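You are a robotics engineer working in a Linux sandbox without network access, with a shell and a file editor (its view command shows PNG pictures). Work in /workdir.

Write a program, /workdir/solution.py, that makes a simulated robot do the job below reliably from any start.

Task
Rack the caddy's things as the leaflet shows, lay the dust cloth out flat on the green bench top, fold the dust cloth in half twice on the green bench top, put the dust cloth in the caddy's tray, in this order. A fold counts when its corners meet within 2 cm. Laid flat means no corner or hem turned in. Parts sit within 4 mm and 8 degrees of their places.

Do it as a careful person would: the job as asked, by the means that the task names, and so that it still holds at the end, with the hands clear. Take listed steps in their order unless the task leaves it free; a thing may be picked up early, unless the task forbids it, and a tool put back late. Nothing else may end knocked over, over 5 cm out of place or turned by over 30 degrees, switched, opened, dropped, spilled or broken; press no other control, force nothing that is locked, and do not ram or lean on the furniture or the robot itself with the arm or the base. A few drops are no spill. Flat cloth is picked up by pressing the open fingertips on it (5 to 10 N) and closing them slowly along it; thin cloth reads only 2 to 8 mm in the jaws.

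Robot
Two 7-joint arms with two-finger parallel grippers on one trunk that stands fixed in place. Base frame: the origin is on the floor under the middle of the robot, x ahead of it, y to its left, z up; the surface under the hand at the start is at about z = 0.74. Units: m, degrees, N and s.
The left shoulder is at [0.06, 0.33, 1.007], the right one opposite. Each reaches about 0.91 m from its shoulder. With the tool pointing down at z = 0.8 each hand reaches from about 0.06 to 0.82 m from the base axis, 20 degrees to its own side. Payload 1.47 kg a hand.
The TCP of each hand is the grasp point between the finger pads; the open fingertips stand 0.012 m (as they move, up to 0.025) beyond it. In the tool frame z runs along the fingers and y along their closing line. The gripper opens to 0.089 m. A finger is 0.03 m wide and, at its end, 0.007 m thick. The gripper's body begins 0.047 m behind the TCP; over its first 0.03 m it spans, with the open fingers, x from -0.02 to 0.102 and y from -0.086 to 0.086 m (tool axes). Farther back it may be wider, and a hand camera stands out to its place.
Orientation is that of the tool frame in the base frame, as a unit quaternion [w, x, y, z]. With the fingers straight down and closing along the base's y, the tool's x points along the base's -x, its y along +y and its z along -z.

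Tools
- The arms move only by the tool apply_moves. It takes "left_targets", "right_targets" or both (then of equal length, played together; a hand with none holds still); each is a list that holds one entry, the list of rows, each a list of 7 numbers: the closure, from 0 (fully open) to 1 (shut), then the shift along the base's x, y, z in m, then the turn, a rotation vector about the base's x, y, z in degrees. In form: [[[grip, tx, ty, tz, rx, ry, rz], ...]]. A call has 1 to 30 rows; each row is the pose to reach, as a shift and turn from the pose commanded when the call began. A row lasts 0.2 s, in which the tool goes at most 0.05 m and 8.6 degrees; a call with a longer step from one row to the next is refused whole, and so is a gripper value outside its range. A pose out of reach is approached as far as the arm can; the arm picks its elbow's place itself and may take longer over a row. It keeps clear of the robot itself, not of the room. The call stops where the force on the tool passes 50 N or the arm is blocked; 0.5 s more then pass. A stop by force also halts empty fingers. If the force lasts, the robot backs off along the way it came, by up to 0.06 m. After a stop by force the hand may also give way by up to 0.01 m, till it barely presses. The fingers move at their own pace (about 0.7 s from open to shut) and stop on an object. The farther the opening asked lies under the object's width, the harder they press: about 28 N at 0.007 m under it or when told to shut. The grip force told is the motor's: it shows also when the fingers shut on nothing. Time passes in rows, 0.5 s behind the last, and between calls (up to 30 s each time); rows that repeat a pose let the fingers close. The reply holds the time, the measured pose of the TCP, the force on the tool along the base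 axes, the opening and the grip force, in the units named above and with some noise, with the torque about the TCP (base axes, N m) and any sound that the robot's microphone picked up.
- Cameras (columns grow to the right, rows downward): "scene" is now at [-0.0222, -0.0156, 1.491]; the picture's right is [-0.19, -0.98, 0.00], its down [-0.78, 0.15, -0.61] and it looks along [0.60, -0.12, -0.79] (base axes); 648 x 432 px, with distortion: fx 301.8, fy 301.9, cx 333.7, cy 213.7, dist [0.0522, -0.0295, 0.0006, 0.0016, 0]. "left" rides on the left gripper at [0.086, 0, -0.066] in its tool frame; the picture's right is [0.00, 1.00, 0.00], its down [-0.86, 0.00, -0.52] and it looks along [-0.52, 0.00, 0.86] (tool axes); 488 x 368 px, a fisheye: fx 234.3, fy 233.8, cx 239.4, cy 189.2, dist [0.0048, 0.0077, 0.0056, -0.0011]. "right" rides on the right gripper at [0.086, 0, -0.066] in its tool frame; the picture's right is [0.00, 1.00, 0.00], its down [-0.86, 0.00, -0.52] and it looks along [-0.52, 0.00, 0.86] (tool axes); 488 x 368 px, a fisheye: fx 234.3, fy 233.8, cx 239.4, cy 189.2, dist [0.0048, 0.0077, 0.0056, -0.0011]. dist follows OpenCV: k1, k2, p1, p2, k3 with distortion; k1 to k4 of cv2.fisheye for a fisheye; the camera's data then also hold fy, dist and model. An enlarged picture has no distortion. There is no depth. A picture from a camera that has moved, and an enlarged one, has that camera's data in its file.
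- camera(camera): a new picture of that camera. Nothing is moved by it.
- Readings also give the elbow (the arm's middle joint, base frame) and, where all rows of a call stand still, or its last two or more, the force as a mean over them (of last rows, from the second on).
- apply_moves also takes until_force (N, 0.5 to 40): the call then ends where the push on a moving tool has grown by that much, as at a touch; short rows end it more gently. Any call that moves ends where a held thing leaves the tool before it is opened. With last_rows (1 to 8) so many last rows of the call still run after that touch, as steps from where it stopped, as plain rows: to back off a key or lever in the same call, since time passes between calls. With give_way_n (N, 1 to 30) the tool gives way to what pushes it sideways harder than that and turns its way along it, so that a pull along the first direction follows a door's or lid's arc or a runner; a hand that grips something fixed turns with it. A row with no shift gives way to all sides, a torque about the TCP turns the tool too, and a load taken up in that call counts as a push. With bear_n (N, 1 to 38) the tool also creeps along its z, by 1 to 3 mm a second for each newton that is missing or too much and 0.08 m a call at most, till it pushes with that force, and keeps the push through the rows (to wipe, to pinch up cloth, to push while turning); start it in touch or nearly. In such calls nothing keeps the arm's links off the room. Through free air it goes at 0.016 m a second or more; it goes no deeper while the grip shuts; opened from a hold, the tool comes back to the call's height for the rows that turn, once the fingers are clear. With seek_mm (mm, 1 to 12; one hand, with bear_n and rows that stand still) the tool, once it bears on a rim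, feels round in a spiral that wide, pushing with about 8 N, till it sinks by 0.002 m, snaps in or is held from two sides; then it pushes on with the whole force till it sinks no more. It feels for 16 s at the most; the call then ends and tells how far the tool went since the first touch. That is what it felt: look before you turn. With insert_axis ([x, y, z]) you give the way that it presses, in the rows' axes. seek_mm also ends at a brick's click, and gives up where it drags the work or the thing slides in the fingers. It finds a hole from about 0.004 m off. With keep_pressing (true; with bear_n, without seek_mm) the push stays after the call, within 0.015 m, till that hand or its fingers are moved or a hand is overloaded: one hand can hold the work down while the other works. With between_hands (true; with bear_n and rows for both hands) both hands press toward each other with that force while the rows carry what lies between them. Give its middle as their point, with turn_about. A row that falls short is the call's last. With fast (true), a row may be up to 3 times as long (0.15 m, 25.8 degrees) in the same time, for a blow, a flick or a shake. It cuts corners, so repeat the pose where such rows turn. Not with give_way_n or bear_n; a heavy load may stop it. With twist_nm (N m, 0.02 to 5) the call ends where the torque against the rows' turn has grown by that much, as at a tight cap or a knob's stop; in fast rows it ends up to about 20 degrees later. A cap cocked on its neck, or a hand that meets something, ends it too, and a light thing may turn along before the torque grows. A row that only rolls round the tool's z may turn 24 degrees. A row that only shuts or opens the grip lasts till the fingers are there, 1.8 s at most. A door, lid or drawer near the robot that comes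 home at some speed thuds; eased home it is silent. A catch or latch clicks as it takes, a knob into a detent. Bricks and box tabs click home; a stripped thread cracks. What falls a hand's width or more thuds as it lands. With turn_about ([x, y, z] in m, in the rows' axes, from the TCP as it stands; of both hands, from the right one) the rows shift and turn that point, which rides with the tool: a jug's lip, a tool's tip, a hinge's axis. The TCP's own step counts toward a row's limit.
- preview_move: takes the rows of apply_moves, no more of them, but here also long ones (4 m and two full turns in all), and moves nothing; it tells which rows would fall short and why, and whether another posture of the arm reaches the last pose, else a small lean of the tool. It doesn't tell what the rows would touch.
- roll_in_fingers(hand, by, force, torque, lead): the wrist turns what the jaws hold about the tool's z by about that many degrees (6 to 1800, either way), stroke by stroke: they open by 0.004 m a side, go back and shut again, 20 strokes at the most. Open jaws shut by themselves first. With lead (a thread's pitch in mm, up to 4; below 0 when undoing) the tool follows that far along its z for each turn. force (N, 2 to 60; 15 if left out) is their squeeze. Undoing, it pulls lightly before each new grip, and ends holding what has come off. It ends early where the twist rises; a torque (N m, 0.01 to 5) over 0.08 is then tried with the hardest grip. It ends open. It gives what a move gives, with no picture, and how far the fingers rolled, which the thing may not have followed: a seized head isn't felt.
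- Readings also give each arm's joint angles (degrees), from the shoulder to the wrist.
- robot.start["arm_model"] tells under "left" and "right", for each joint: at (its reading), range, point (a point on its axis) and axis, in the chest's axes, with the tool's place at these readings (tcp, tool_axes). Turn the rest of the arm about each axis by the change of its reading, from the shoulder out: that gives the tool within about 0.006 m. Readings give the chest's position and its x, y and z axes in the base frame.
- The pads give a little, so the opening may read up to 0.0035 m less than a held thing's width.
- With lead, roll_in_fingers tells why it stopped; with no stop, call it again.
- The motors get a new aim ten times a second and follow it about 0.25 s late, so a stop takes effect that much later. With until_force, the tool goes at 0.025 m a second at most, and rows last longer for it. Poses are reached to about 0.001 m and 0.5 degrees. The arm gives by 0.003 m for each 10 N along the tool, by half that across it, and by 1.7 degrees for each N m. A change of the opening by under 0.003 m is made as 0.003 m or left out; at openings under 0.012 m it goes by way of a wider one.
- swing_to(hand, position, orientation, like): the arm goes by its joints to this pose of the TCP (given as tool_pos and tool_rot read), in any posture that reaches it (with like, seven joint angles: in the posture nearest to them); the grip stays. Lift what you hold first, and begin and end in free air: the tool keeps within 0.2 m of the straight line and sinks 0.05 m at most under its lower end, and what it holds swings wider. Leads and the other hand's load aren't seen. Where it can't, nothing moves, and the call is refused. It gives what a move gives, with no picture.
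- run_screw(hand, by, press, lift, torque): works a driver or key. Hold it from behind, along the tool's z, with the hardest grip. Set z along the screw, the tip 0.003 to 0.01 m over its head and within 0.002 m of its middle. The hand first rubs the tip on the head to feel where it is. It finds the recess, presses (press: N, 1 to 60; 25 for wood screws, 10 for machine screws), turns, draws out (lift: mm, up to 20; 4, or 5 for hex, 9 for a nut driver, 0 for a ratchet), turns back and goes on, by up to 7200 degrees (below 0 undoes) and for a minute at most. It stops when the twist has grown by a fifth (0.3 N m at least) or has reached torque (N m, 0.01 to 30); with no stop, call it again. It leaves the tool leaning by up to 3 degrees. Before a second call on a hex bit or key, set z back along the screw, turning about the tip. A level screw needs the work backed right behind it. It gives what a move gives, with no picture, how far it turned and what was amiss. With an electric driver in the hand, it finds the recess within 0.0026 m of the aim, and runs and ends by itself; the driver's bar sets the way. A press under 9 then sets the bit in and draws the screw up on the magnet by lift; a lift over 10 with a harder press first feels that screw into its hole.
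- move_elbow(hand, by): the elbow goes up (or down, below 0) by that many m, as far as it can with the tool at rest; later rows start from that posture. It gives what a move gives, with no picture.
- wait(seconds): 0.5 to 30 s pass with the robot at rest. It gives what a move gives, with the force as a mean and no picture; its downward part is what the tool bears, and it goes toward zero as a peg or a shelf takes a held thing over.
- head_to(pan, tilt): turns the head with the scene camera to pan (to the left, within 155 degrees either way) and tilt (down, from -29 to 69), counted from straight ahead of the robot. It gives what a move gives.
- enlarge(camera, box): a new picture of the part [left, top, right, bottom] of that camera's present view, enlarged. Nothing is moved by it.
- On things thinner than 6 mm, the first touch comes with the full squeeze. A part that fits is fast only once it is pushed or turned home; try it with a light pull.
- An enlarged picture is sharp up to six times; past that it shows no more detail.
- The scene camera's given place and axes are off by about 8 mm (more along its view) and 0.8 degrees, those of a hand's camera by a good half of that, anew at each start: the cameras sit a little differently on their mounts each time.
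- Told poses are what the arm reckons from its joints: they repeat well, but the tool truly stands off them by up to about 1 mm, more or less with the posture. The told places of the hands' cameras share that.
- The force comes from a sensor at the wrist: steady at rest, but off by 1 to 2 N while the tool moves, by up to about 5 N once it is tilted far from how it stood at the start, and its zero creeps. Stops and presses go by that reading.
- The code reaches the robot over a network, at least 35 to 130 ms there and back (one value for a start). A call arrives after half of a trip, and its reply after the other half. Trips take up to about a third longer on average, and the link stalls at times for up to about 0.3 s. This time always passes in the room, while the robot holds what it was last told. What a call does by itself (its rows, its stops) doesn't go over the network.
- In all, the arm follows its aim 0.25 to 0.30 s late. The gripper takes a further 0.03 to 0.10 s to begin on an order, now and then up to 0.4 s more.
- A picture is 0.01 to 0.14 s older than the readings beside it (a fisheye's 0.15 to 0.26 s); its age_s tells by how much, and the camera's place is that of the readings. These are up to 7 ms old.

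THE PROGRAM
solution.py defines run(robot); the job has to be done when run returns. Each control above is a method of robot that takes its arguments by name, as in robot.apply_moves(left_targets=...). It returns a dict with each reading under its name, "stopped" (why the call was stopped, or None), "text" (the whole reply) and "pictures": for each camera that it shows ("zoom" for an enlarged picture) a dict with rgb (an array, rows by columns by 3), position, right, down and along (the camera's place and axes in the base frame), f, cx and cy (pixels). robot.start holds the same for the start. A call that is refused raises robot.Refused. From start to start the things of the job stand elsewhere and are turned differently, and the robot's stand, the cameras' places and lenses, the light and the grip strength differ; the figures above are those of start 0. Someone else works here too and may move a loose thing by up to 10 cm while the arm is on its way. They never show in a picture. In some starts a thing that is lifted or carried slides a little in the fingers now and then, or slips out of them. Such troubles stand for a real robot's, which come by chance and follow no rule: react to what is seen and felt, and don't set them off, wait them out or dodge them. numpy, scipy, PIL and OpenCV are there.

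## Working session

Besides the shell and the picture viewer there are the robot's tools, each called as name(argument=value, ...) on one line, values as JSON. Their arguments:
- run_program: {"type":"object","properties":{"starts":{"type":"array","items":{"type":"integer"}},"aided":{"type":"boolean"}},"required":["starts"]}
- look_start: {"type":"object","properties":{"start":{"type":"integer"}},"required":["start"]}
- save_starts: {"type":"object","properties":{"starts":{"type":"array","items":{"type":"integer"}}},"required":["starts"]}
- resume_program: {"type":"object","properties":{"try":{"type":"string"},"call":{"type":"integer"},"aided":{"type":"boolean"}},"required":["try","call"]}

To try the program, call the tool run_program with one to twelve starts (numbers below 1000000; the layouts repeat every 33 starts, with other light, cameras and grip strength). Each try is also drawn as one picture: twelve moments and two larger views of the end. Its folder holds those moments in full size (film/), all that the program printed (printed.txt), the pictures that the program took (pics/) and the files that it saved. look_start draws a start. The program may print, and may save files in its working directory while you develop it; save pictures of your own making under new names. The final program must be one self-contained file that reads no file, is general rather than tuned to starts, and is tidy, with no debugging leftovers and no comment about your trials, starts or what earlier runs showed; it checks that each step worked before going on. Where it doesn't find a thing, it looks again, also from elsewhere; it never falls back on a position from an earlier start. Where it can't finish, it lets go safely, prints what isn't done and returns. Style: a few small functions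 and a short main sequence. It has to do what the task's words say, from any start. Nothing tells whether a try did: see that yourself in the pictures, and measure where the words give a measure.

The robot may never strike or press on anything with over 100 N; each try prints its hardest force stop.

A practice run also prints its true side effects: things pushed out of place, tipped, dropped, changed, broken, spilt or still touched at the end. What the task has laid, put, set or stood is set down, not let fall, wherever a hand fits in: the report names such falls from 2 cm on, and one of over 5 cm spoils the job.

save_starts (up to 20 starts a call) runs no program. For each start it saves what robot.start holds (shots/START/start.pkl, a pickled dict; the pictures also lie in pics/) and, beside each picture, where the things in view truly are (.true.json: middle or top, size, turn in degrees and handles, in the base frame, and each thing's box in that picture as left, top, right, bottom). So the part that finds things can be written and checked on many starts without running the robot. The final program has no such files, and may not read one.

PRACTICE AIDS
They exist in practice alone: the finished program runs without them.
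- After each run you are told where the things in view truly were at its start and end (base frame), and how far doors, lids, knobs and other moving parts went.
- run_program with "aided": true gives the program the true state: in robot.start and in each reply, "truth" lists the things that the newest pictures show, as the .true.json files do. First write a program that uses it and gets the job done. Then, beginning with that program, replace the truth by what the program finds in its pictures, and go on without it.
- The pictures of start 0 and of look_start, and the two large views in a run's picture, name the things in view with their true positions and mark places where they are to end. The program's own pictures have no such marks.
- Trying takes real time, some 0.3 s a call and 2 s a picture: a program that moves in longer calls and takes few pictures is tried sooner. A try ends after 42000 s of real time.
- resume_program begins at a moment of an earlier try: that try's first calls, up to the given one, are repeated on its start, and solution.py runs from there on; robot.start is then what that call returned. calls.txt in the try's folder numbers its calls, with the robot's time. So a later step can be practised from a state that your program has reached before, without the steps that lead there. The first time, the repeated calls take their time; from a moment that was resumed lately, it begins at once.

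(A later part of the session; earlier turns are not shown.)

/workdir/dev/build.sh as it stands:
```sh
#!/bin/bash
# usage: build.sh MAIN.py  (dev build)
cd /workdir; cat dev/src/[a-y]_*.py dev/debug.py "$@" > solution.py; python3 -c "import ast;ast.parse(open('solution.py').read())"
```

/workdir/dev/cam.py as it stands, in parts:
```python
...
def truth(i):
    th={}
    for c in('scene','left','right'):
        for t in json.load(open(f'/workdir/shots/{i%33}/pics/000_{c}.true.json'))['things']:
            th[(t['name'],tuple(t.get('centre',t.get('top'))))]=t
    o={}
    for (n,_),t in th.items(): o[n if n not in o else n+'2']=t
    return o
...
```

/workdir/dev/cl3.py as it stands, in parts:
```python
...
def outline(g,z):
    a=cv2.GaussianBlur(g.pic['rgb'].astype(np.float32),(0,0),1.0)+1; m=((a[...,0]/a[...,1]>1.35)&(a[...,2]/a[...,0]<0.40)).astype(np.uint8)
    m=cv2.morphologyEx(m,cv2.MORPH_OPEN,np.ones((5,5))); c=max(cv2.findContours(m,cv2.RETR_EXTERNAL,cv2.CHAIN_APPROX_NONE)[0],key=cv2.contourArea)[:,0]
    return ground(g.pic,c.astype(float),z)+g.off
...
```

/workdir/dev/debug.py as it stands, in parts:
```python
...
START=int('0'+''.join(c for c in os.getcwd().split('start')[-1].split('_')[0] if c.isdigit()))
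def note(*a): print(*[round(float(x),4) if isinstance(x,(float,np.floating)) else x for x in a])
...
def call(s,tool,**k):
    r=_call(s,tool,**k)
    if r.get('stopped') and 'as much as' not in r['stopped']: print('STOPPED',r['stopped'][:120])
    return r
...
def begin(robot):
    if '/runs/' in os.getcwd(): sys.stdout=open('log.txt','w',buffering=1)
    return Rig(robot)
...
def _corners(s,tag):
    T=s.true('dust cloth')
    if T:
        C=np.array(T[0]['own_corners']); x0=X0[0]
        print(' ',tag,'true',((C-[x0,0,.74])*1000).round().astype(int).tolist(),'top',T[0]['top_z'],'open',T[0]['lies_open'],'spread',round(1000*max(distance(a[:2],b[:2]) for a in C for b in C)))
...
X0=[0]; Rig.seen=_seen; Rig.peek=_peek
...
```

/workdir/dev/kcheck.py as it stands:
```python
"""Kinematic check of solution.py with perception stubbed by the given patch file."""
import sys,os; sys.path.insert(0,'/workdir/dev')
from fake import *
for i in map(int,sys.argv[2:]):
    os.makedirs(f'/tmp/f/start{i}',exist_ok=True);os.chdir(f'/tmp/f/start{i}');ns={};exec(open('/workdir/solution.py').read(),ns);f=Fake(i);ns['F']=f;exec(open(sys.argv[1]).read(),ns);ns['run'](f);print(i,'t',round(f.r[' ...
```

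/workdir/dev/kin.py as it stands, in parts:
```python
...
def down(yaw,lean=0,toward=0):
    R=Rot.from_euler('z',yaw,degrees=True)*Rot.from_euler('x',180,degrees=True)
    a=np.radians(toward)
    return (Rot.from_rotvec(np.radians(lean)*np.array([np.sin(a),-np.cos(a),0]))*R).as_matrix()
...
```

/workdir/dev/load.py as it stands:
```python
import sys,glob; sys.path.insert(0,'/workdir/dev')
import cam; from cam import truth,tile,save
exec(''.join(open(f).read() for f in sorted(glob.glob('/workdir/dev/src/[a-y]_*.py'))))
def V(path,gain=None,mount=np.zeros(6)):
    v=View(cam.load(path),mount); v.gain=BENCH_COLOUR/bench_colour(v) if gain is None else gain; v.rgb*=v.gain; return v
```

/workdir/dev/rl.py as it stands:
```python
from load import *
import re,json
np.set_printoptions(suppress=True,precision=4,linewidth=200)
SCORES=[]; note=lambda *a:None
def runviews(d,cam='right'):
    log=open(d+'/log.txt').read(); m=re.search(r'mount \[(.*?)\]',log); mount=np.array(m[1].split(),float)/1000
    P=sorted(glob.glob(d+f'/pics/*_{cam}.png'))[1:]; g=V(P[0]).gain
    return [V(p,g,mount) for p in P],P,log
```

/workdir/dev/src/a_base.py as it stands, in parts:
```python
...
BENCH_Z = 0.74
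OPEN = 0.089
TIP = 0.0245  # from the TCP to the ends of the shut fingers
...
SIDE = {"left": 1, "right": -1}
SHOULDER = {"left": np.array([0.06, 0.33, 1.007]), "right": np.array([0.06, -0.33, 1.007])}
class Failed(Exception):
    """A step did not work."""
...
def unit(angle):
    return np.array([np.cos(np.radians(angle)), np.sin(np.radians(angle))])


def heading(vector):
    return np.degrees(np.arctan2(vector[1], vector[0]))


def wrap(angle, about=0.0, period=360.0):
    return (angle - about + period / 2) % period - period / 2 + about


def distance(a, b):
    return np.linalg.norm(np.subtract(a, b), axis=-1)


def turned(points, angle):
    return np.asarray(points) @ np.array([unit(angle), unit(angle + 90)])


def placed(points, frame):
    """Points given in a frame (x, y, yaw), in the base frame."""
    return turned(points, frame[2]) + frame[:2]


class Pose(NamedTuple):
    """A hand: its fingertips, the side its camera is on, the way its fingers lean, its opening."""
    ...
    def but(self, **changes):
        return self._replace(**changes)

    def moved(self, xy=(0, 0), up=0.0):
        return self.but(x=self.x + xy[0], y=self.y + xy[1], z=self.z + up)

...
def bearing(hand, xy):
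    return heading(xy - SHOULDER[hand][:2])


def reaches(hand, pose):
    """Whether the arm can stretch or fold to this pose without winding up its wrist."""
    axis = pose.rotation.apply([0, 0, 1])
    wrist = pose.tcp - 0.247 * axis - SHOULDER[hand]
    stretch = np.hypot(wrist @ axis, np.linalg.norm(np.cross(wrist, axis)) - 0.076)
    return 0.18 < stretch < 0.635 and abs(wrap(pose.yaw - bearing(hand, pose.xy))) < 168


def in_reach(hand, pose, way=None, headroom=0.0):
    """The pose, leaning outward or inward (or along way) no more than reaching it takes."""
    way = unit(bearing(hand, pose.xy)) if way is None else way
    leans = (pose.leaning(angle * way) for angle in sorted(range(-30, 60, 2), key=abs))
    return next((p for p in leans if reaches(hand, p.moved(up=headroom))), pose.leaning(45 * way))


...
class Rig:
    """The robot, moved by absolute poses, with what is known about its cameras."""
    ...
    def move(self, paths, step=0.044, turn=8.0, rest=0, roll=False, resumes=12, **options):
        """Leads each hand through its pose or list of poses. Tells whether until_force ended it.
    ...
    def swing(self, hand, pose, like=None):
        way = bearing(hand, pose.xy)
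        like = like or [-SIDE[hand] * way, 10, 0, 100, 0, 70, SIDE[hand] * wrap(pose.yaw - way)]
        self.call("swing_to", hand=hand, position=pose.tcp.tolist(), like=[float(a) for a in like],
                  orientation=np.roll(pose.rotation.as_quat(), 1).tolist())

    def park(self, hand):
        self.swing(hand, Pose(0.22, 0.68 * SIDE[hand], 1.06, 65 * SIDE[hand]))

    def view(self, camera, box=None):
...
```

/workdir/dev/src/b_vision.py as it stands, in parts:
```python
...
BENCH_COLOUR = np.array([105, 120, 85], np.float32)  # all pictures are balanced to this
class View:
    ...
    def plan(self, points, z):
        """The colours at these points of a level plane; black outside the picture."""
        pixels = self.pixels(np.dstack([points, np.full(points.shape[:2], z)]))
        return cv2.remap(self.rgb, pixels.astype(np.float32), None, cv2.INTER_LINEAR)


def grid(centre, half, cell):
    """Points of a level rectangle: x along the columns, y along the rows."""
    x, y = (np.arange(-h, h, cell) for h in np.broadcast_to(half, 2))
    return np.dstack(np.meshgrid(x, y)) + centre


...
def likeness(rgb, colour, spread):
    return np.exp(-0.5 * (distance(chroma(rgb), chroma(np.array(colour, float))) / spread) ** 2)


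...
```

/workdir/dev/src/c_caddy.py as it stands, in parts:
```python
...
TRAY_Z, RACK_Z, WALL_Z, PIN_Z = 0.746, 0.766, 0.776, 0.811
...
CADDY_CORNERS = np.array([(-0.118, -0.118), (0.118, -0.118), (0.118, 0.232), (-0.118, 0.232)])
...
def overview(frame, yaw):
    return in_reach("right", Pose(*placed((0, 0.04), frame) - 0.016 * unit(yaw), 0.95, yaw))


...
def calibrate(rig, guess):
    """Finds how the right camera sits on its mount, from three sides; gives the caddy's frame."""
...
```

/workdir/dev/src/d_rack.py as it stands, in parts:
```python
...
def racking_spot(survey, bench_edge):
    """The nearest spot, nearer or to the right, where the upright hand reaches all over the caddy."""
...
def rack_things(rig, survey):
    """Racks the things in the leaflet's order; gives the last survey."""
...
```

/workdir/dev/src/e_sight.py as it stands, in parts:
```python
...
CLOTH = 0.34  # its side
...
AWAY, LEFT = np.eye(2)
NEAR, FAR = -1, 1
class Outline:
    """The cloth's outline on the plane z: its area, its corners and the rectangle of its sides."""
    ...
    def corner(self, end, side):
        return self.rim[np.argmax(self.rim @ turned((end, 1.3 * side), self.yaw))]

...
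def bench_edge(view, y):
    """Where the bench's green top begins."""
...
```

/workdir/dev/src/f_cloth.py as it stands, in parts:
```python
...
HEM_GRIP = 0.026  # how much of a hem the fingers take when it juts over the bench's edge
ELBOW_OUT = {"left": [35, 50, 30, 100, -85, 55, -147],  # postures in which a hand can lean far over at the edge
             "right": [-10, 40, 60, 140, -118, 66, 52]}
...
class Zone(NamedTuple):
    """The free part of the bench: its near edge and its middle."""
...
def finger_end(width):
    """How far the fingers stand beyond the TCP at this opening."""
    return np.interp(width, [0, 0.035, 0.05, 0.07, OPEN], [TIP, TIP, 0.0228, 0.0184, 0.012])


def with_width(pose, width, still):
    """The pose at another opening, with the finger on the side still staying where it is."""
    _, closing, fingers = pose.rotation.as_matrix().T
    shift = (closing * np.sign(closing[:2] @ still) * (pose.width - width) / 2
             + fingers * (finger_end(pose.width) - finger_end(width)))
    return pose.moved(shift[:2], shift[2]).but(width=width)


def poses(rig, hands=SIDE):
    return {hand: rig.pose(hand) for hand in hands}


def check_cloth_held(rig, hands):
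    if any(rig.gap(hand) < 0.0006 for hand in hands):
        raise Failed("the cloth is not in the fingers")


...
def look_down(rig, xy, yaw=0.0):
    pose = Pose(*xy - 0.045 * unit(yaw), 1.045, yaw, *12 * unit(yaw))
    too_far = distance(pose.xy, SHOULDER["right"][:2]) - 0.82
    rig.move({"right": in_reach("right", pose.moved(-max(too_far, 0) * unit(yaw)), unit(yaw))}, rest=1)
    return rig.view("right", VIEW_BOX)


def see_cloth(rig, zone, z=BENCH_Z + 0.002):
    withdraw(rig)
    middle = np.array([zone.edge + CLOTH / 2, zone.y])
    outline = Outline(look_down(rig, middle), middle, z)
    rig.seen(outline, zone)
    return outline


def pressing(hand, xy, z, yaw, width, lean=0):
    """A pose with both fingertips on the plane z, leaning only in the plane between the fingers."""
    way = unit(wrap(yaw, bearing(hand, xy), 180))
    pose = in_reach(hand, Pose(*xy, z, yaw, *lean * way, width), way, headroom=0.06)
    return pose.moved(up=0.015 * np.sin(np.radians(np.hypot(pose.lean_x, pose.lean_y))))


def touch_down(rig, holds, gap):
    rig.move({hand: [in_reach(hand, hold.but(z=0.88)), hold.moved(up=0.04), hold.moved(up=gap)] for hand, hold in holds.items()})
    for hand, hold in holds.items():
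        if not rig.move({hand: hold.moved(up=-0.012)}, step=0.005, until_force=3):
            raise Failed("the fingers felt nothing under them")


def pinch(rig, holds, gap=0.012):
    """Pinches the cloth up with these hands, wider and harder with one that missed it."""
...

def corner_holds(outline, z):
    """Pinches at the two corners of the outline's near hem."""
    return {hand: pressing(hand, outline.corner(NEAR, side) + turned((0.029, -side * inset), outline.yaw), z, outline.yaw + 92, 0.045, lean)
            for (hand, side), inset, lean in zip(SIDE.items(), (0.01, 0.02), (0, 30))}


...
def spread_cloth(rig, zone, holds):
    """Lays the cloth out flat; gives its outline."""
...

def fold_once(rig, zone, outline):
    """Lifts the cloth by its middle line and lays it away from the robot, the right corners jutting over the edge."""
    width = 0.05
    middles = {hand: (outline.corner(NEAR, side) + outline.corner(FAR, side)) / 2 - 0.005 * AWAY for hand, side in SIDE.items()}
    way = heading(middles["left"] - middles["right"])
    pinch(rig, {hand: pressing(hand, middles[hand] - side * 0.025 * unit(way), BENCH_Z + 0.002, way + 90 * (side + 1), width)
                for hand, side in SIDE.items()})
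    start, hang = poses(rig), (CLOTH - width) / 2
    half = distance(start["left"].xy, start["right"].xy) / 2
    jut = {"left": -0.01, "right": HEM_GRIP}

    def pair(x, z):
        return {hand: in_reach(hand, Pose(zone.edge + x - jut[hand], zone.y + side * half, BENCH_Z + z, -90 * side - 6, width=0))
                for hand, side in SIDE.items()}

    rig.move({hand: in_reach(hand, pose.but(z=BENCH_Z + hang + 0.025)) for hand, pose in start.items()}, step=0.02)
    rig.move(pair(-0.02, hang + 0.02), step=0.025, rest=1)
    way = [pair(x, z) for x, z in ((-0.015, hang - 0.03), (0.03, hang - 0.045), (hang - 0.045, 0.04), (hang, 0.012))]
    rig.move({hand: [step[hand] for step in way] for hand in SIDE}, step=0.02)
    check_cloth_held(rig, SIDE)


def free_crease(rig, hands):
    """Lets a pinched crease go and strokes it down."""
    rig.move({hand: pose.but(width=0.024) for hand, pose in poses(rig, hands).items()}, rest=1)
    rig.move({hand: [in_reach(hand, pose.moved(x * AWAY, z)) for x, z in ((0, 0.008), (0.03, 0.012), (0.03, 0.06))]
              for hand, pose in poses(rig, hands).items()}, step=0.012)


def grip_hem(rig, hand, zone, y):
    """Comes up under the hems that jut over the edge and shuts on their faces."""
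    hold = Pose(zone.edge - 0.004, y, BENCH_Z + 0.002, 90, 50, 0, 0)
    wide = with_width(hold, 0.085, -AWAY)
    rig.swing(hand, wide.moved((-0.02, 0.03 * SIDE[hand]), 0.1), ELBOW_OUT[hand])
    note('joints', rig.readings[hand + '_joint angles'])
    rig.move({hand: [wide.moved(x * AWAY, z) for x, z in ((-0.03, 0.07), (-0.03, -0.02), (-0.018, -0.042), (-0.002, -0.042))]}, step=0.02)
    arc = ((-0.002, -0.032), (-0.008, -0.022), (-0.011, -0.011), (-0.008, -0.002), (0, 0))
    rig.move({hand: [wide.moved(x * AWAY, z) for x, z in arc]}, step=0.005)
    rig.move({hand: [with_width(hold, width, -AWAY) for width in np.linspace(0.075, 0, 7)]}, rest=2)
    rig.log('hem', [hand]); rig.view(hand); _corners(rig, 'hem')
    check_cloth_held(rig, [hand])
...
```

```bash
cd /workdir; cp dev/src/f_cloth.py dev/f_cloth_020.py; python3 - <<'E'
import re
p='dev/src/f_cloth.py'; s=open(p).read()
i=s.index('def fold_once'); 
s=s[:i]+'''def fold_once(rig, zone, outline):
    """Lifts the cloth by its middle line and lays it away from the robot, the right corners jutting over the edge.

    The right hand keeps hold of the crease. Gives the frame of the middle of the hems.
    """
    width = 0.05
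    middles = {hand: (outline.corner(NEAR, side) + outline.corner(FAR, side)) / 2 - 0.005 * AWAY for hand, side in SIDE.items()}
    way = heading(middles["left"] - middles["right"])
    pinch(rig, {hand: pressing(hand, middles[hand] - side * FLAP * unit(way), BENCH_Z + 0.002, way + 90 * (side + 1), width)
                for hand, side in SIDE.items()})
    start, hang = poses(rig), (CLOTH - width) / 2
    half = distance(start["left"].xy, start["right"].xy) / 2
    askew = -7

    def pair(x, z):
        return {hand: in_reach(hand, Pose(*placed((0, side * half), (zone.edge + x - 0.007, zone.y, askew)), BENCH_Z + z, askew - 90 * side, width=0))
                for hand, side in SIDE.items()}

    rig.move({hand: in_reach(hand, pose.but(z=BENCH_Z + hang + 0.025)) for hand, pose in start.items()}, step=0.02)
    rig.move(pair(-0.02, hang + 0.02), step=0.025, rest=1)
    way = [pair(x, z) for x, z in ((-0.015, hang - 0.03), (0.03, hang - 0.045), (hang - 0.045, 0.04), (hang, 0.012))]
    rig.move({hand: [step[hand] for step in way] for hand in SIDE}, step=0.02)
    check_cloth_held(rig, SIDE)
    free_crease(rig, "left")
    return np.r_[placed((-hang - 0.003, 0), (zone.edge + hang - 0.007, zone.y, askew)), askew]


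def free_crease(rig, hand):
    """Lets a pinched crease go and strokes it down."""
    rig.move({hand: rig.pose(hand).but(width=0.024)}, rest=1)
    pose = rig.pose(hand)
    rig.move({hand: [in_reach(hand, pose.moved(x * AWAY, z)) for x, z in ((0, 0.008), (0.03, 0.012), (0.03, 0.06))]}, step=0.012)


def grip_hem(rig, hand, zone, y):
    """Comes up under the hems that jut over the edge and shuts on their faces."""
    hold = Pose(zone.edge - 0.004, y, BENCH_Z + 0.002, 90, np.interp(zone.edge, (0.26, 0.33), (35, 50)), 0, 0)
    wide = with_width(hold, 0.085, -AWAY)
    rig.swing(hand, wide.moved((-0.02, 0.03 * SIDE[hand]), 0.1), ELBOW_OUT[hand])
    note('joints', rig.readings[hand + '_joint angles'])
    rig.move({hand: [wide.moved(x * AWAY, z) for x, z in ((-0.03, 0.07), (-0.03, -0.02), (-0.018, -0.042), (-0.002, -0.042))]}, step=0.02)
    arc = ((-0.002, -0.032), (-0.008, -0.022), (-0.011, -0.011), (-0.008, -0.002), (0, 0))
    rig.move({hand: [wide.moved(x * AWAY, z) for x, z in arc]}, step=0.005)
    rig.move({hand: [with_width(hold, width, -AWAY) for width in np.linspace(0.075, 0, 7)]}, rest=2)
    rig.log('hem', [hand]); rig.view(hand); _corners(rig, 'hem')
    check_cloth_held(rig, [hand])


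def free_hem(rig, hand, back):
    """Opens the upper finger and draws the lower one out from under the hems."""
    opened = with_width(rig.pose(hand), 0.03, back)
    rig.move({hand: opened}, rest=1)
    rig.move({hand: [opened.moved(0.015 * back), opened.moved(0.03 * back, 0.02), opened.moved(0.035 * back, 0.06)]}, step=0.01)


def fold_again(rig, zone, strip):
    """Turns the right half of the strip over onto its left half, by its hems and its crease."""
    way = strip[2]
    rig.move({"left": in_reach("left", rig.pose("left").moved(0.08 * LEFT, 0.08))}); note('strip', strip - [X0[0], 0, 0]); rig.peek((zone.edge + 0.1, zone.y), 0.2)
    grip_hem(rig, "left", zone, placed((0, FLAP - CLOTH / 2), strip)[1])
    near, far = rig.pose("left"), rig.pose("right").but(lean_x=0, lean_y=0)

    def mirrored(xy, spring):
        return placed(turned(xy - strip[:2], -way) * (1, -1) + spring, strip)

    near_goal = Pose(*mirrored(near.xy, (0.006, -0.005)), BENCH_Z + 0.016, 270 + 2 * way, *38 * unit(2 * way), 0)
    far_goal = Pose(*mirrored(far.xy, (0, -0.016)), BENCH_Z + 0.016, far.yaw - 180, width=0)

    def between(start, goal, share, z, turn):
        pose = Pose(*np.add(start, share * np.subtract(goal, start)))
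        return pose.but(z=BENCH_Z + z, yaw=start.yaw + turn * (goal.yaw - start.yaw))

    arch = ((0.02, 0.025, 0.08), (0.1, 0.06, 0.3), (0.25, 0.1, 0.45), (0.5, 0.12, 0.5), (0.75, 0.1, 0.58), (0.9, 0.06, 0.75), (0.97, 0.03, 0.95), (1, 0.016, 1))
    for part in (arch[:4], arch[4:]):
        rig.move({"left": [between(near, near_goal, *key) for key in part],
                  "right": [in_reach("right", between(far, far_goal, *key).moved(-SLACK * np.sin(np.pi * key[2]) * unit(way))) for key in part]}, step=0.02, roll=True)
        rig.log('arch', SIDE)
        rig.peek((zone.edge + 0.08, zone.y + 0.05), 0.15)
    check_cloth_held(rig, SIDE)
    free_crease(rig, "right")
    free_hem(rig, "left", -unit(way))


def push_to_edge(rig, zone, packet):
    """Pushes the folded cloth by its creases till its hems jut over the edge."""
    start = in_reach("right", Pose(packet.rim[:, 0].max() + 0.03, packet.centre[1], BENCH_Z + 0.003, 0, width=0), AWAY, 0.06)
    start = start.moved(up=0.015 * np.sin(np.radians(start.lean_x)) + finger_end(OPEN) - TIP).but(width=OPEN)
    end = start.but(x=zone.edge - HEM_GRIP + CLOTH / 2 + 0.011)
    rig.move({"right": [start.moved(up=0.06), start]})
    rig.move({"right": [end, end.moved(0.01 * AWAY), end.moved(0.01 * AWAY, 0.04)]}, step=0.008)


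def lift_packet(rig, zone, packet):
    """Takes the folded cloth by its four hems."""
    grip_hem(rig, "right", zone, packet.corner(NEAR, 1)[1] - INSET)
    hold = rig.pose("right")
    rig.move({"right": [hold.moved(x * AWAY, z).but(lean_x=min(lean, hold.lean_x))
                        for x, z, lean in ((0.01, 0.04, 50), (0.06, 0.12, 35), (0.12, 0.2, 20), (0.12, 0.31, 15))]}, step=0.02)
    rig.peek((zone.edge + 0.1, hold.y), 0.14, 0.95)
    check_cloth_held(rig, ["right"])


def lay_packet(rig, caddy):
    """Lays the hanging packet in the middle of the caddy's tray, with the rack not behind the hand."""
    yaw = min(wrap(caddy[2] + np.array([0, 90, 180]), bearing("right", caddy[:2])), key=lambda yaw: abs(yaw - bearing("right", caddy[:2]) + 10))

    def pose(x, z, lean):
        return in_reach("right", Pose(*placed((x, CLOTH / 4 - INSET), np.r_[caddy[:2], yaw]), TRAY_Z + z, yaw + 90, *lean * unit(yaw), 0))

    rig.move({"right": [pose(0.05, 0.305, 15), pose(0.08, 0.19, 15)]}, step=0.025, rest=1); note('lay yaw', yaw, 'bearing', bearing("right", caddy[:2]), 'rack', wrap(caddy[2] + 90 - yaw))
    rig.peek(caddy[:2], 0.16, 0.8)
    way = ((0.08, 0.15, 15), (0.05, 0.13, 17), (-0.005, 0.085, 20), (-0.04, 0.04, 24), (HEM_GRIP - CLOTH / 4, 0.012, 26))
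    rig.move({"right": [pose(*key) for key in way]}, step=0.015)
    rig.log('laid'); note('joints', rig.readings['right_joint angles']); rig.peek(caddy[:2], 0.16)
    check_cloth_held(rig, ["right"])
    opened = with_width(rig.pose("right"), 0.03, unit(yaw))
    rig.move({"right": opened}, rest=1)
    rig.move({"right": [opened.moved(-0.008 * unit(yaw), 0.015), *(in_reach("right", opened.moved(-0.02 * unit(yaw), z)) for z in (0.06, 0.16))]}, step=0.01)
'''
s=s.replace('''ELBOW_OUT = {''','''FLAP = 0.021  # from a pinch's middle to the hem beside it
ELBOW_OUT = {''')
s=s.replace('''def corner_holds(''','''def push_back_leaflet(rig, zone):
    """Nudges the leaflet's stand back where it leaves the cloth no room."""
    for _ in range(3):
        foot = nearest_obstacle(look_down(rig, np.array([zone.edge + CLOTH / 2, zone.y])), zone); note('foot', foot - [X0[0], 0])
        if foot[0] > zone.edge + CLOTH + 0.012:
            return
        start = in_reach("right", Pose(*foot - 0.025 * AWAY, BENCH_Z + 0.008, 90, 30, 0, 0), AWAY, 0.06)
        end = in_reach("right", start.but(x=zone.edge + CLOTH + 0.02), AWAY)
        rig.move({"right": [start.moved(-0.04 * AWAY, 0.1), start]})
        rig.move({"right": end}, until_force=15); rig.log('nudged')
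        rig.move({"right": start.moved(-0.04 * AWAY, 0.1)})


def corner_holds(''')
open(p,'w').write(s)
p='dev/src/e_sight.py'; s=open(p).read()
s+='''

def nearest_obstacle(view, zone):
    """The nearest point where the bare bench ends behind the zone."""
    points = grid((zone.edge + 0.35, zone.y), (0.1, CLOTH / 2 + 0.015), 0.002)
    covered = likeness(cv2.GaussianBlur(view.plan(points, BENCH_Z), (0, 0), 1.0), BENCH_COLOUR, 0.19) < 0.5
    covered = cv2.erode(covered.astype(np.uint8), np.ones((13, 3), np.uint8), anchor=(0, 6))
    covered[:, -1] = 1
    row = covered.argmax(axis=1).argmin()
    return points[row, covered[row].argmax()]
'''
open(p,'w').write(s)
E
cat > dev/l.py <<'E'
from rl import *
for d in sorted(glob.glob('/workdir/runs/020_start*')):
    log=open(d+'/log.txt').read(); mount=np.array(re.search(r'mount \[(.*?)\]',log)[1].split(),float)/1000
    g=V(sorted(glob.glob(d+'/pics/*_right.png'))[1]).gain
    z=sorted(glob.glob(d+'/pics/*_zoom.png'))[0]; e,y=map(float,re.search(r'zone (\S+) (\S+)',log).groups())
    s=int(d.split('start')[1]); t=truth(s).get('leaflet')
    print(s,s%33,nearest_obstacle(V(z,g,mount),Zone(e,y))-[e,0],y,t and (t['centre'],t['yaw']))
E
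dev/py l.py
```

```text
104 5 [0.372  0.0493] -0.0457 None
112 13 [0.4   0.127] -0.05 None
127 28 [ 0.314  -0.1022] -0.0432 None
138 6 [ 0.398 -0.191] -0.05 ([0.83, -0.012, 0.873], -91.0)
172 7 [ 0.368 -0.203] -0.018 None
185 20 [ 0.364 -0.023] -0.05 ([0.797, 0.143, 0.873], -91.0)
21 21 [ 0.394 -0.185] -0.05 None
43 10 [ 0.37  -0.219] -0.05 ([0.862, -0.042, 0.873], -93.0)
52 19 [0.328 0.083] -0.05 None
6 6 [ 0.394 -0.189] -0.05 ([0.83, -0.012, 0.873], -91.0)
68 2 [ 0.444 -0.389] -0.204 None
81 15 [ 0.378 -0.025] -0.136 None
```

```bash
cd /workdir; sed -i 's/if foot\[0\] > zone.edge + CLOTH + 0.012:/if foot[0] > zone.edge + CLOTH + 0.017:/; s/start.but(x=zone.edge + CLOTH + 0.02), AWAY)/start.but(x=zone.edge + CLOTH + 0.01), AWAY)/; s/Pose(\*foot - 0.025 \* AWAY, BENCH_Z + 0.008/Pose(*foot - 0.035 * AWAY, BENCH_Z + 0.008/' dev/src/f_cloth.py
cat > dev/src/g_job.py <<'E'


# ------------------------------------------------------------------ the job

def clear_zone(rig, survey):
    """Makes room for the spread cloth between its heap and the caddy."""
    scene = rig.view("scene")
    heap = Outline(scene, (0.62, 0.25), 0.76)
    caddy_end = placed(CADDY_CORNERS, survey.frame)[:, 1].max()
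    y = min(heap.rim[:, 1].min() - 0.215, np.clip(caddy_end + 0.2, -0.05, 0))
    survey = slide_caddy(rig, survey, survey.frame[:2] - max(caddy_end + 0.2 - y, 0) * LEFT)
    zone = Zone(bench_edge(look_down(rig, np.array([bench_edge(scene, 0) + 0.15, y])), y), y); note('zone', *zone, 'true', X0[0])
    push_back_leaflet(rig, zone)
    return zone, heap, survey


def heap_holds(rig, heap):
    heap = Outline(look_down(rig, heap.centre, bearing("right", heap.centre)), heap.centre, 0.75)
    holds = corner_holds(heap, 0.7465)
    for hand in ("right", "left"):
        rig.swing(hand, in_reach(hand, holds[hand].but(z=0.9)))
    return holds


def do_job(rig):
    rig.park("left")
    rig.call("head_to", pan=0, tilt=50); X0[0] = rig.true('green bench top')[0]['top'][0] - 0.32 if rig.true('green bench top') else 0
    survey = survey_caddy(rig, calibrate(rig, find_caddy(rig)))
    home = survey.frame[:2]
    survey = slide_caddy(rig, survey, racking_spot(survey, bench_edge(rig.view("scene"), 0)))
    try:
        survey = rack_things(rig, survey); note('RACKED', rig.readings['t'])
    except Failed as e:
        note('RACKING FAILED', e); survey = survey_caddy(rig, survey.frame)
    zone, heap, survey = clear_zone(rig, survey)
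    outline = spread_cloth(rig, zone, heap_holds(rig, heap)); note('FLAT')
    fold_again(rig, zone, fold_once(rig, zone, outline))
    packet = see_cloth(rig, zone, 0.746); note('FOLD2')
    push_to_edge(rig, zone, packet)
    survey = survey_caddy(rig, survey.frame)
    packet = see_cloth(rig, zone, 0.746); note('PUSHED')
    lift_packet(rig, zone, packet)
    lay_packet(rig, survey.frame)
    look_down(rig, survey.frame[:2], bearing("right", survey.frame[:2])); _tray(rig, 'INTRAY')
    survey = slide_caddy(rig, survey, home)
    look_down(rig, survey.frame[:2], bearing("right", survey.frame[:2])); _tray(rig, 'HOME')
    rig.park("right")
E
cat > dev/m_all.py <<'E'
VARIANT=START//33%2; INSET=(0.065,0.08)[VARIANT]; SLACK=0.012
def run(robot):
    rig=begin(robot); note('VARIANT',VARIANT,'INSET',INSET)
    try: do_job(rig)
    except Failed as e: print('FAILED',e); rig.log('fail',SIDE); rig.view('scene'); rig.view('right')
E
cat >> dev/debug.py <<'E'
def _tray(s,tag):
    T=s.true('dust cloth'); K=s.true("caddy's tray")
    if T and K:
        C=np.array(T[0]['own_corners']); L=np.c_[turned(C[:,:2]-K[0]['top'][:2],-K[0]['yaw']),C[:,2]-.746]
        print(tag,'t',s.readings['t'],'true',(L*1000).round().astype(int).tolist(),'top',T[0]['top_z'],'open',T[0]['lies_open'],'spread',round(1000*max(distance(a,b) for a in C for b in C)))
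E
dev/build.sh dev/m_all.py
cat > /tmp/pc.py <<'E'
import types
note=lambda *a:None; Rig.log=lambda *a:None; Rig.view=lambda *a:None; Rig.audit=lambda *a:None; Rig.seen=lambda *a:None; Rig.peek=lambda *a:None; _corners=lambda *a:None; _tray=lambda *a:None
Rig.gap=lambda *a:0.003; Rig.holds=lambda *a:True
T=[t for t in F.r['truth'] if t['name']=="caddy's tray"][0]; fr=np.r_[T['top'][:2],T['yaw']]
CL=[t for t in F.r['truth'] if t['name']=="dust cloth"][0]; HC=np.array(CL['own_corners'])[:,:2]; x0=[t for t in F.r['truth'] if t['name']=="green bench top"][0]['top'][0]-.32
SV=types.SimpleNamespace(frame=fr,loose={i:placed(p,fr) for i,p in enumerate([(.073,.073),(-.073,.073),(.073,-.073),(-.073,-.073)])})
find_caddy=lambda *a:fr; calibrate=lambda r,f:f; bench_edge=lambda *a:x0; rack_things=lambda r,s:s
def survey_caddy(r,*a): r.move({'right':overview(SV.frame,bearing('right',SV.frame[:2]))}); return SV
def slide_caddy(r,s,g): SV.frame=np.r_[g,fr[2]]; return SV
NO=[0]
def nearest_obstacle(v,z):
    NO[0]+=1; Z[0]=z; return np.array([x0+(.33 if NO[0]==1 else .4),z.y+.1])
N=[0]; Z=[0]
def init(s,v,c,z):
    k=N[0]; N[0]+=1; s.area=.1
    if k<2: s.centre=HC.mean(0); s.yaw=heading(HC[0]-HC[1]); s.size=np.array([.2,.2]); s.rim=HC; return
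    cx,cy,a,b,t=[(.1,0,.32,.34,0),(.176,0,.34,.34,0),(.085,.095,.17,.17,-6),(.055,.095,.17,.17,0)][k-2]
    s.centre=np.array([x0+cx,Z[0].y+cy]); s.yaw=t; s.size=np.array([a,b]); s.rim=s.centre+turned(s.size/2*np.array([(1,1),(1,-1),(-1,-1),(-1,1)]),t)
Outline.__init__=init
_mv=Rig.move
def mv(s,p,*a,**k):
    b=F.bad; F.bad=min(F.bad,0); r=_mv(s,p,*a,**k)
    if F.bad: print('   in',sys._getframe(1).f_code.co_name,sys._getframe(2).f_code.co_name,F.bad)
    F.bad+=b; return r or 'until_force' in k
Rig.move=mv
E
cp /tmp/pc.py dev/pc.py; time (seq 0 32 | xargs -P8 -n1 dev/py kcheck.py /tmp/pc.py 2>&1 | grep -v -E "bad 0|^SHORT" | cut -c1-150 | head -70)
```

```text
UNREACHABLE call 84 right [ 0.572 -0.516  0.8  ] 0.015 [-121.  116.   66.  122. -173.   10. -108.]
   in lay_packet do_job 14
UNREACHABLE call 85 right [ 0.57  -0.514  0.916] 0.027 [-123.  116.   75.  131. -173.   15. -100.]
   in look_down do_job 2
5 t 207 calls 88 bad 16
UNREACHABLE call 84 right [ 0.574 -0.477  0.798] 0.042 [-121.  116.   64.  123. -173.    8. -106.]
   in lay_packet do_job 14
UNREACHABLE call 85 right [ 0.572 -0.476  0.914] 0.049 [-123.  116.   72.  133. -173.   13.  -98.]
   in look_down do_job 2
3 t 208 calls 88 bad 16
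UNREACHABLE call 2 right [ 0.432 -0.352  1.022] 0.004 [ 134. -109.  -28.  117.  -78.  154. -173.]
   in survey_caddy do_job 16
UNREACHABLE call 4 right [ 0.494 -0.348  0.985] 0.676 [ 131. -109.  -37.  115.  -90.  145. -173.]
   in look_down clear_zone 10
UNREACHABLE call 5 right [ 0.471 -0.032  1.069] 0.543 [ 166.  -84.  -48.   99.  -90.  130. -173.]
   in look_down push_back_leaflet 2
UNREACHABLE call 6 right [ 0.481 -0.024  1.052] 0.585 [ 164.  -83.  -52.  101.  -90.  124. -173.]
   in push_back_leaflet clear_zone 10
UNREACHABLE call 7 right [0.661 0.068 0.769] 0.013 [ 173.  -84. -102.   81. -112.   73.   -9.]
   in push_back_leaflet clear_zone 2
UNREACHABLE call 10 right [0.522 0.129 1.068] 0.028 [173. -60. -81.  78. -74.  89.  49.]
   in look_down heap_holds 5
7 t 202 calls 87 bad 45
UNREACHABLE call 61 left [0.26  0.108 0.798] 0.005 [ -8. -43.  70. 179. -48. -14.  12.]
   in free_hem fold_again 7
14 t 204 calls 87 bad 7
UNREACHABLE call 13 right [0.654 0.14  0.833] 0.009 [  12.   93.   54.   23.   22.   77. -106.]
   in touch_down pinch 3
UNREACHABLE call 15 right [0.655 0.141 0.793] 0.025 [  16.  101.   74.   11.   -0.   82. -102.]
   in touch_down pinch 9
UNREACHABLE call 16 right [0.655 0.141 0.755] 0.031 [  17.  103.   74.   11.   -0.   80. -105.]
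   in pinch spread_cloth 4
UNREACHABLE call 17 right [0.655 0.141 0.755] 0.031 [  17.  103.   74.   11.   -0.   80. -105.]
   in pinch spread_cloth 3
UNREACHABLE call 18 right [0.655 0.141 0.765] 0.03 [  17.  103.   74.   11.   -0.   81. -104.]
   in pinch spread_cloth 3
UNREACHABLE call 19 right [0.654 0.141 0.815] 0.016 [  15.   99.   75.   15.   -0.   80. -102.]
   in hang_and_lay spread_cloth 3
UNREACHABLE call 20 right [0.648 0.131 0.954] 0.324 [ 38.  93.  73.  -1.  -2. 108. -94.]
ARMS CLOSE call 20 0.069 ['do_job', 'spread_cloth', 'hang_and_lay']
   in follow hang_and_lay 17
UNREACHABLE call 21 right [ 0.52  -0.17   1.124] 0.361 [ 42.  79.  25.  -1. -59. 151. -98.]
ARMS CLOSE call 21 0.095 ['do_job', 'spread_cloth', 'hang_and_lay']
   in follow hang_and_lay 18
UNREACHABLE call 22 right [ 0.55  -0.252  1.118] 0.417 [  39.   83.   30.   -1.  -70.  148. -114.]
   in follow hang_and_lay 7
UNREACHABLE call 23 right [ 0.683 -0.249  1.066] 0.164 [ 21.  70.  48.  -1. -57. 121. -90.]
   in follow hang_and_lay 20
UNREACHABLE call 24 right [ 0.371 -0.249  0.774] 0.573 [ 173. -114.  -98.   -1.  -71.  138. -173.]
   in hang_and_lay spread_cloth 2
UNREACHABLE call 25 right [ 0.368 -0.249  0.79 ] 0.581 [ 173. -114.  -99.   -1.  -72.  139. -173.]
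   in hang_and_lay spread_cloth 4
UNREACHABLE call 26 right [ 0.361 -0.264  0.864] 0.61 [ 173. -114. -115.   -1.  -78.  148. -173.]
   in withdraw see_cloth 2
9 t 205 calls 87 bad 95
UNREACHABLE call 7 right [0.818 0.1   0.752] 0.01 [  22.  103.   69.   27. -173.   49.   20.]
   in push_back_leaflet clear_zone 2
UNREACHABLE call 80 right [0.611 0.115 1.076] 0.005 [ 34.  57.  46.  22. -51.  97. -42.]
   in lift_packet do_job 1
UNREACHABLE call 81 right [0.617 0.066 1.076] 0.035 [ 43.  66.  45.  -1. -57. 106. -54.]
   in lay_packet do_job 27
UNREACHABLE call 82 right [ 0.706 -0.428  0.946] 0.964 [  87.  116.   20.   -1. -123.  125.  -89.]
   in lay_packet do_job 18
UNREACHABLE call 83 right [ 0.55  -0.414  0.773] 1.083 [ 173.  116.   77.   -1.  -86.  123. -173.]
   in lay_packet do_job 2
UNREACHABLE call 84 right [ 0.546 -0.414  0.781] 1.073 [ 173.  116.   82.   -1.  -85.  124. -173.]
   in lay_packet do_job 17
UNREACHABLE call 85 right [ 0.534 -0.414  0.944] 1.106 [ 173.  113.   92.   -1.  -89.  121. -173.]
   in look_down do_job 14
UNREACHABLE call 86 right [ 0.587 -0.42   1.069] 1.132 [ 173.  105.   77.   -1. -100.  124. -173.]
real	0m47.633s
user	1m23.082s
sys	0m2.493s
```

```bash
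cd /workdir; python3 - <<'E'
p='dev/src/f_cloth.py'; s=open(p).read()
s=s.replace('''[hold.moved(x * AWAY, z).but(lean_x=min(lean, hold.lean_x))
''','''[in_reach("right", hold.moved(x * AWAY, z).but(lean_x=min(lean, hold.lean_x)))
''').replace("(0.12, 0.2, 20), (0.12, 0.31, 15))","(0.1, 0.2, 20), (0.06, 0.31, 15))")
s=s.replace('''caddy[:2]) + 10))''','''caddy[:2]) + 25))''')
open(p,'w').write(s)
E
dev/build.sh dev/m_all.py; sed -i "s/^find_caddy=lambda \*a:fr;/find_caddy=lambda r:(r.swing('right',overview(fr,bearing('right',fr[:2]))),fr)[1];/" dev/pc.py
seq 0 32 | xargs -P8 -n1 dev/py kcheck.py /workdir/dev/pc.py 2>&1 | grep -v -E "^SHORT" | awk '/^[0-9]+ t /{ if($NF>0) print $0 "\n" b; b=""; n=0; next} {if(n++<4) b=b $0 "\n"}' | cut -c1-150 | grep -v '^$'
cat > dev/l.py <<'E'
from rl import *
for i in range(33):
    t=truth(i); C=np.array(t['dust cloth']['own_corners'])[:,:2]; x0=t['green bench top']['top'][0]-.32
    d=distance(C[2],SHOULDER['right'][:2]); 
    if d>.72: print(i,'x0',round(x0,2),'near right',C[2],'dist',round(d,3),'bearing',round(bearing('right',C[2])),'yaw',round(heading(C[0]-C[1])),'left',round(distance(C[1],SHOULDER['left'][:2]),2),'ymin',C[:,1].min())
E
dev/py l.py
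```

```text
14 t 203 calls 88 bad 7
UNREACHABLE call 62 left [0.26  0.108 0.798] 0.005 [ -8. -43.  70. 179. -48. -14.  12.]
   in free_hem fold_again 7
17 t 206 calls 87 bad 2
UNREACHABLE call 7 right [0.818 0.1   0.752] 0.01 [ 48. 108. -94.  27.  -4.  20.  20.]
   in push_back_leaflet clear_zone 2
9 t 203 calls 87 bad 95
UNREACHABLE call 13 right [0.654 0.14  0.833] 0.009 [  12.   93.   54.   23.   22.   77. -106.]
   in touch_down pinch 3
UNREACHABLE call 15 right [0.655 0.141 0.793] 0.025 [  16.  101.   74.   11.   -0.   82. -102.]
   in touch_down pinch 9
25 t 205 calls 87 bad 2
UNREACHABLE call 7 right [0.818 0.1   0.752] 0.01 [ 48. 109. -95.  27.  -2.  20.  19.]
   in push_back_leaflet clear_zone 2
29 t 206 calls 87 bad 2
UNREACHABLE call 7 right [0.818 0.1   0.752] 0.01 [ 48. 109. -95.  27.  -2.  20.  19.]
   in push_back_leaflet clear_zone 2
26 t 201 calls 87 bad 21
UNREACHABLE call 13 right [0.599 0.178 0.807] 0.005 [  19.   92.   37.   22.   38.   81. -108.]
   in touch_down pinch 2
UNREACHABLE call 15 right [0.599 0.178 0.793] 0.007 [  15.   98.   69.   23.    4.   77. -103.]
   in touch_down pinch 9
3 x0 0.4 near right [0.445 0.281] dist 0.722 bearing 58 yaw -9 left 0.47 ymin 0.238
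5 x0 0.35 near right [0.481 0.29 ] dist 0.749 bearing 56 yaw 3 left 0.47 ymin 0.29
8 x0 0.45 near right [0.556 0.218] dist 0.739 bearing 48 yaw 15 left 0.49 ymin 0.218
9 x0 0.4 near right [0.626 0.133] dist 0.731 bearing 39 yaw 22 left 0.52 ymin 0.133
13 x0 0.5 near right [0.583 0.165] dist 0.72 bearing 43 yaw -4 left 0.57 ymin 0.142
17 x0 0.5 near right [0.6   0.247] dist 0.79 bearing 47 yaw 0 left 0.58 ymin 0.24
18 x0 0.5 near right [0.546 0.215] dist 0.73 bearing 48 yaw -13 left 0.57 ymin 0.158
24 x0 0.45 near right [0.605 0.159] dist 0.732 bearing 42 yaw 0 left 0.58 ymin 0.15
25 x0 0.5 near right [0.577 0.331] dist 0.839 bearing 52 yaw -6 left 0.6 ymin 0.299
27 x0 0.35 near right [0.516 0.231] dist 0.723 bearing 51 yaw -6 left 0.52 ymin 0.2
28 x0 0.4 near right [0.504 0.319] dist 0.786 bearing 56 yaw 3 left 0.5 ymin 0.319
29 x0 0.5 near right [0.545 0.237] dist 0.746 bearing 49 yaw 8 left 0.5 ymin 0.237
```

```bash
cd /workdir; python3 - <<'E'
p='dev/src/f_cloth.py'; s=open(p).read()
old=s[s.index('def pressing'):s.index('def touch_down')]
new='''def pressing(hand, xy, z, yaw, width, lean=0):
    """A pose with both fingertips on the plane z, turned from yaw no more than reaching it takes."""
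    for turn in range(0, 40, 4):
        way = unit(wrap(yaw + SIDE[hand] * turn, bearing(hand, xy), 180))
        pose = in_reach(hand, Pose(*xy, z, yaw + SIDE[hand] * turn, *lean * way, width), way, headroom=0.06)
        if reaches(hand, pose.moved(up=0.06)):
            return pose.moved(up=0.015 * np.sin(np.radians(np.hypot(pose.lean_x, pose.lean_y))))
    raise Failed("the cloth is out of reach")


'''
s=s.replace(old,new)
open(p,'w').write(s)
E
dev/build.sh dev/m_all.py; cat >> dev/pc.py <<'E'
_pr=pressing
def pressing(*a):
    p=_pr(*a)
    if abs(p.yaw-a[3])>1 or np.hypot(p.lean_x,p.lean_y)>40: print('PRESS',START,a[0],round(p.yaw-a[3]),round(np.hypot(p.lean_x,p.lean_y)))
    return p
E
seq 0 32 | xargs -P8 -n1 dev/py kcheck.py /workdir/dev/pc.py 2>&1 | grep -v -E "^SHORT|bad 0" | cut -c1-150 | head -30
```

```text
PRESS 9 right -8 44
UNREACHABLE call 62 left [0.26  0.108 0.798] 0.005 [ -8. -43.  70. 179. -48. -14.  12.]
   in free_hem fold_again 7
14 t 203 calls 88 bad 7
UNREACHABLE call 7 right [0.818 0.1   0.752] 0.01 [ 48. 108. -94.  27.  -4.  20.  20.]
   in push_back_leaflet clear_zone 2
PRESS 17 right 0 46
17 t 206 calls 87 bad 2
PRESS 26 right -4 32
UNREACHABLE call 7 right [0.818 0.1   0.752] 0.01 [ 48. 109. -95.  27.  -2.  20.  19.]
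   in push_back_leaflet clear_zone 2
29 t 206 calls 87 bad 2
UNREACHABLE call 7 right [0.818 0.1   0.752] 0.01 [ 48. 109. -95.  27.  -2.  20.  19.]
   in push_back_leaflet clear_zone 2
PRESS 25 right 0 66
25 t 205 calls 87 bad 2
```

```bash
cd /workdir; python3 - <<'E'
p='dev/src/f_cloth.py'; s=open(p).read()
s=s.replace('''        if reaches(hand, pose.moved(up=0.06)):
            return pose.moved(up=0.015 * np.sin(np.radians(np.hypot(pose.lean_x, pose.lean_y))))''','''        tilt = np.hypot(pose.lean_x, pose.lean_y)
        if tilt < 47 and reaches(hand, pose.moved(up=0.06)):
            return pose.moved(up=0.015 * np.sin(np.radians(tilt)))''')
open(p,'w').write(s)
E
dev/build.sh dev/m_all.py; for i in 25 9 17 28; do dev/py kcheck.py /workdir/dev/pc.py $i 2>&1 | grep -v -E "^SHORT" | cut -c1-150 | head; done; python3 -c "
print([(s,s%33,s//33%2) for s in (28,61,19,25,26,9,14,36,38,66,44,106)])"
```

```text
UNREACHABLE call 7 right [0.818 0.1   0.752] 0.01 [ 48. 109. -95.  27.  -2.  20.  19.]
   in push_back_leaflet clear_zone 2
PRESS 25 right -20 46
25 t 205 calls 87 bad 2
PRESS 9 right -8 44
9 t 203 calls 87 bad 0
UNREACHABLE call 7 right [0.818 0.1   0.752] 0.01 [ 48. 108. -94.  27.  -4.  20.  20.]
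   in push_back_leaflet clear_zone 2
PRESS 17 right 0 46
17 t 206 calls 87 bad 2
28 t 204 calls 87 bad 0
[(28, 28, 0), (61, 28, 1), (19, 19, 0), (25, 25, 0), (26, 26, 0), (9, 9, 0), (14, 14, 0), (36, 3, 1), (38, 5, 1), (66, 0, 0), (44, 11, 1), (106, 7, 1)]
```

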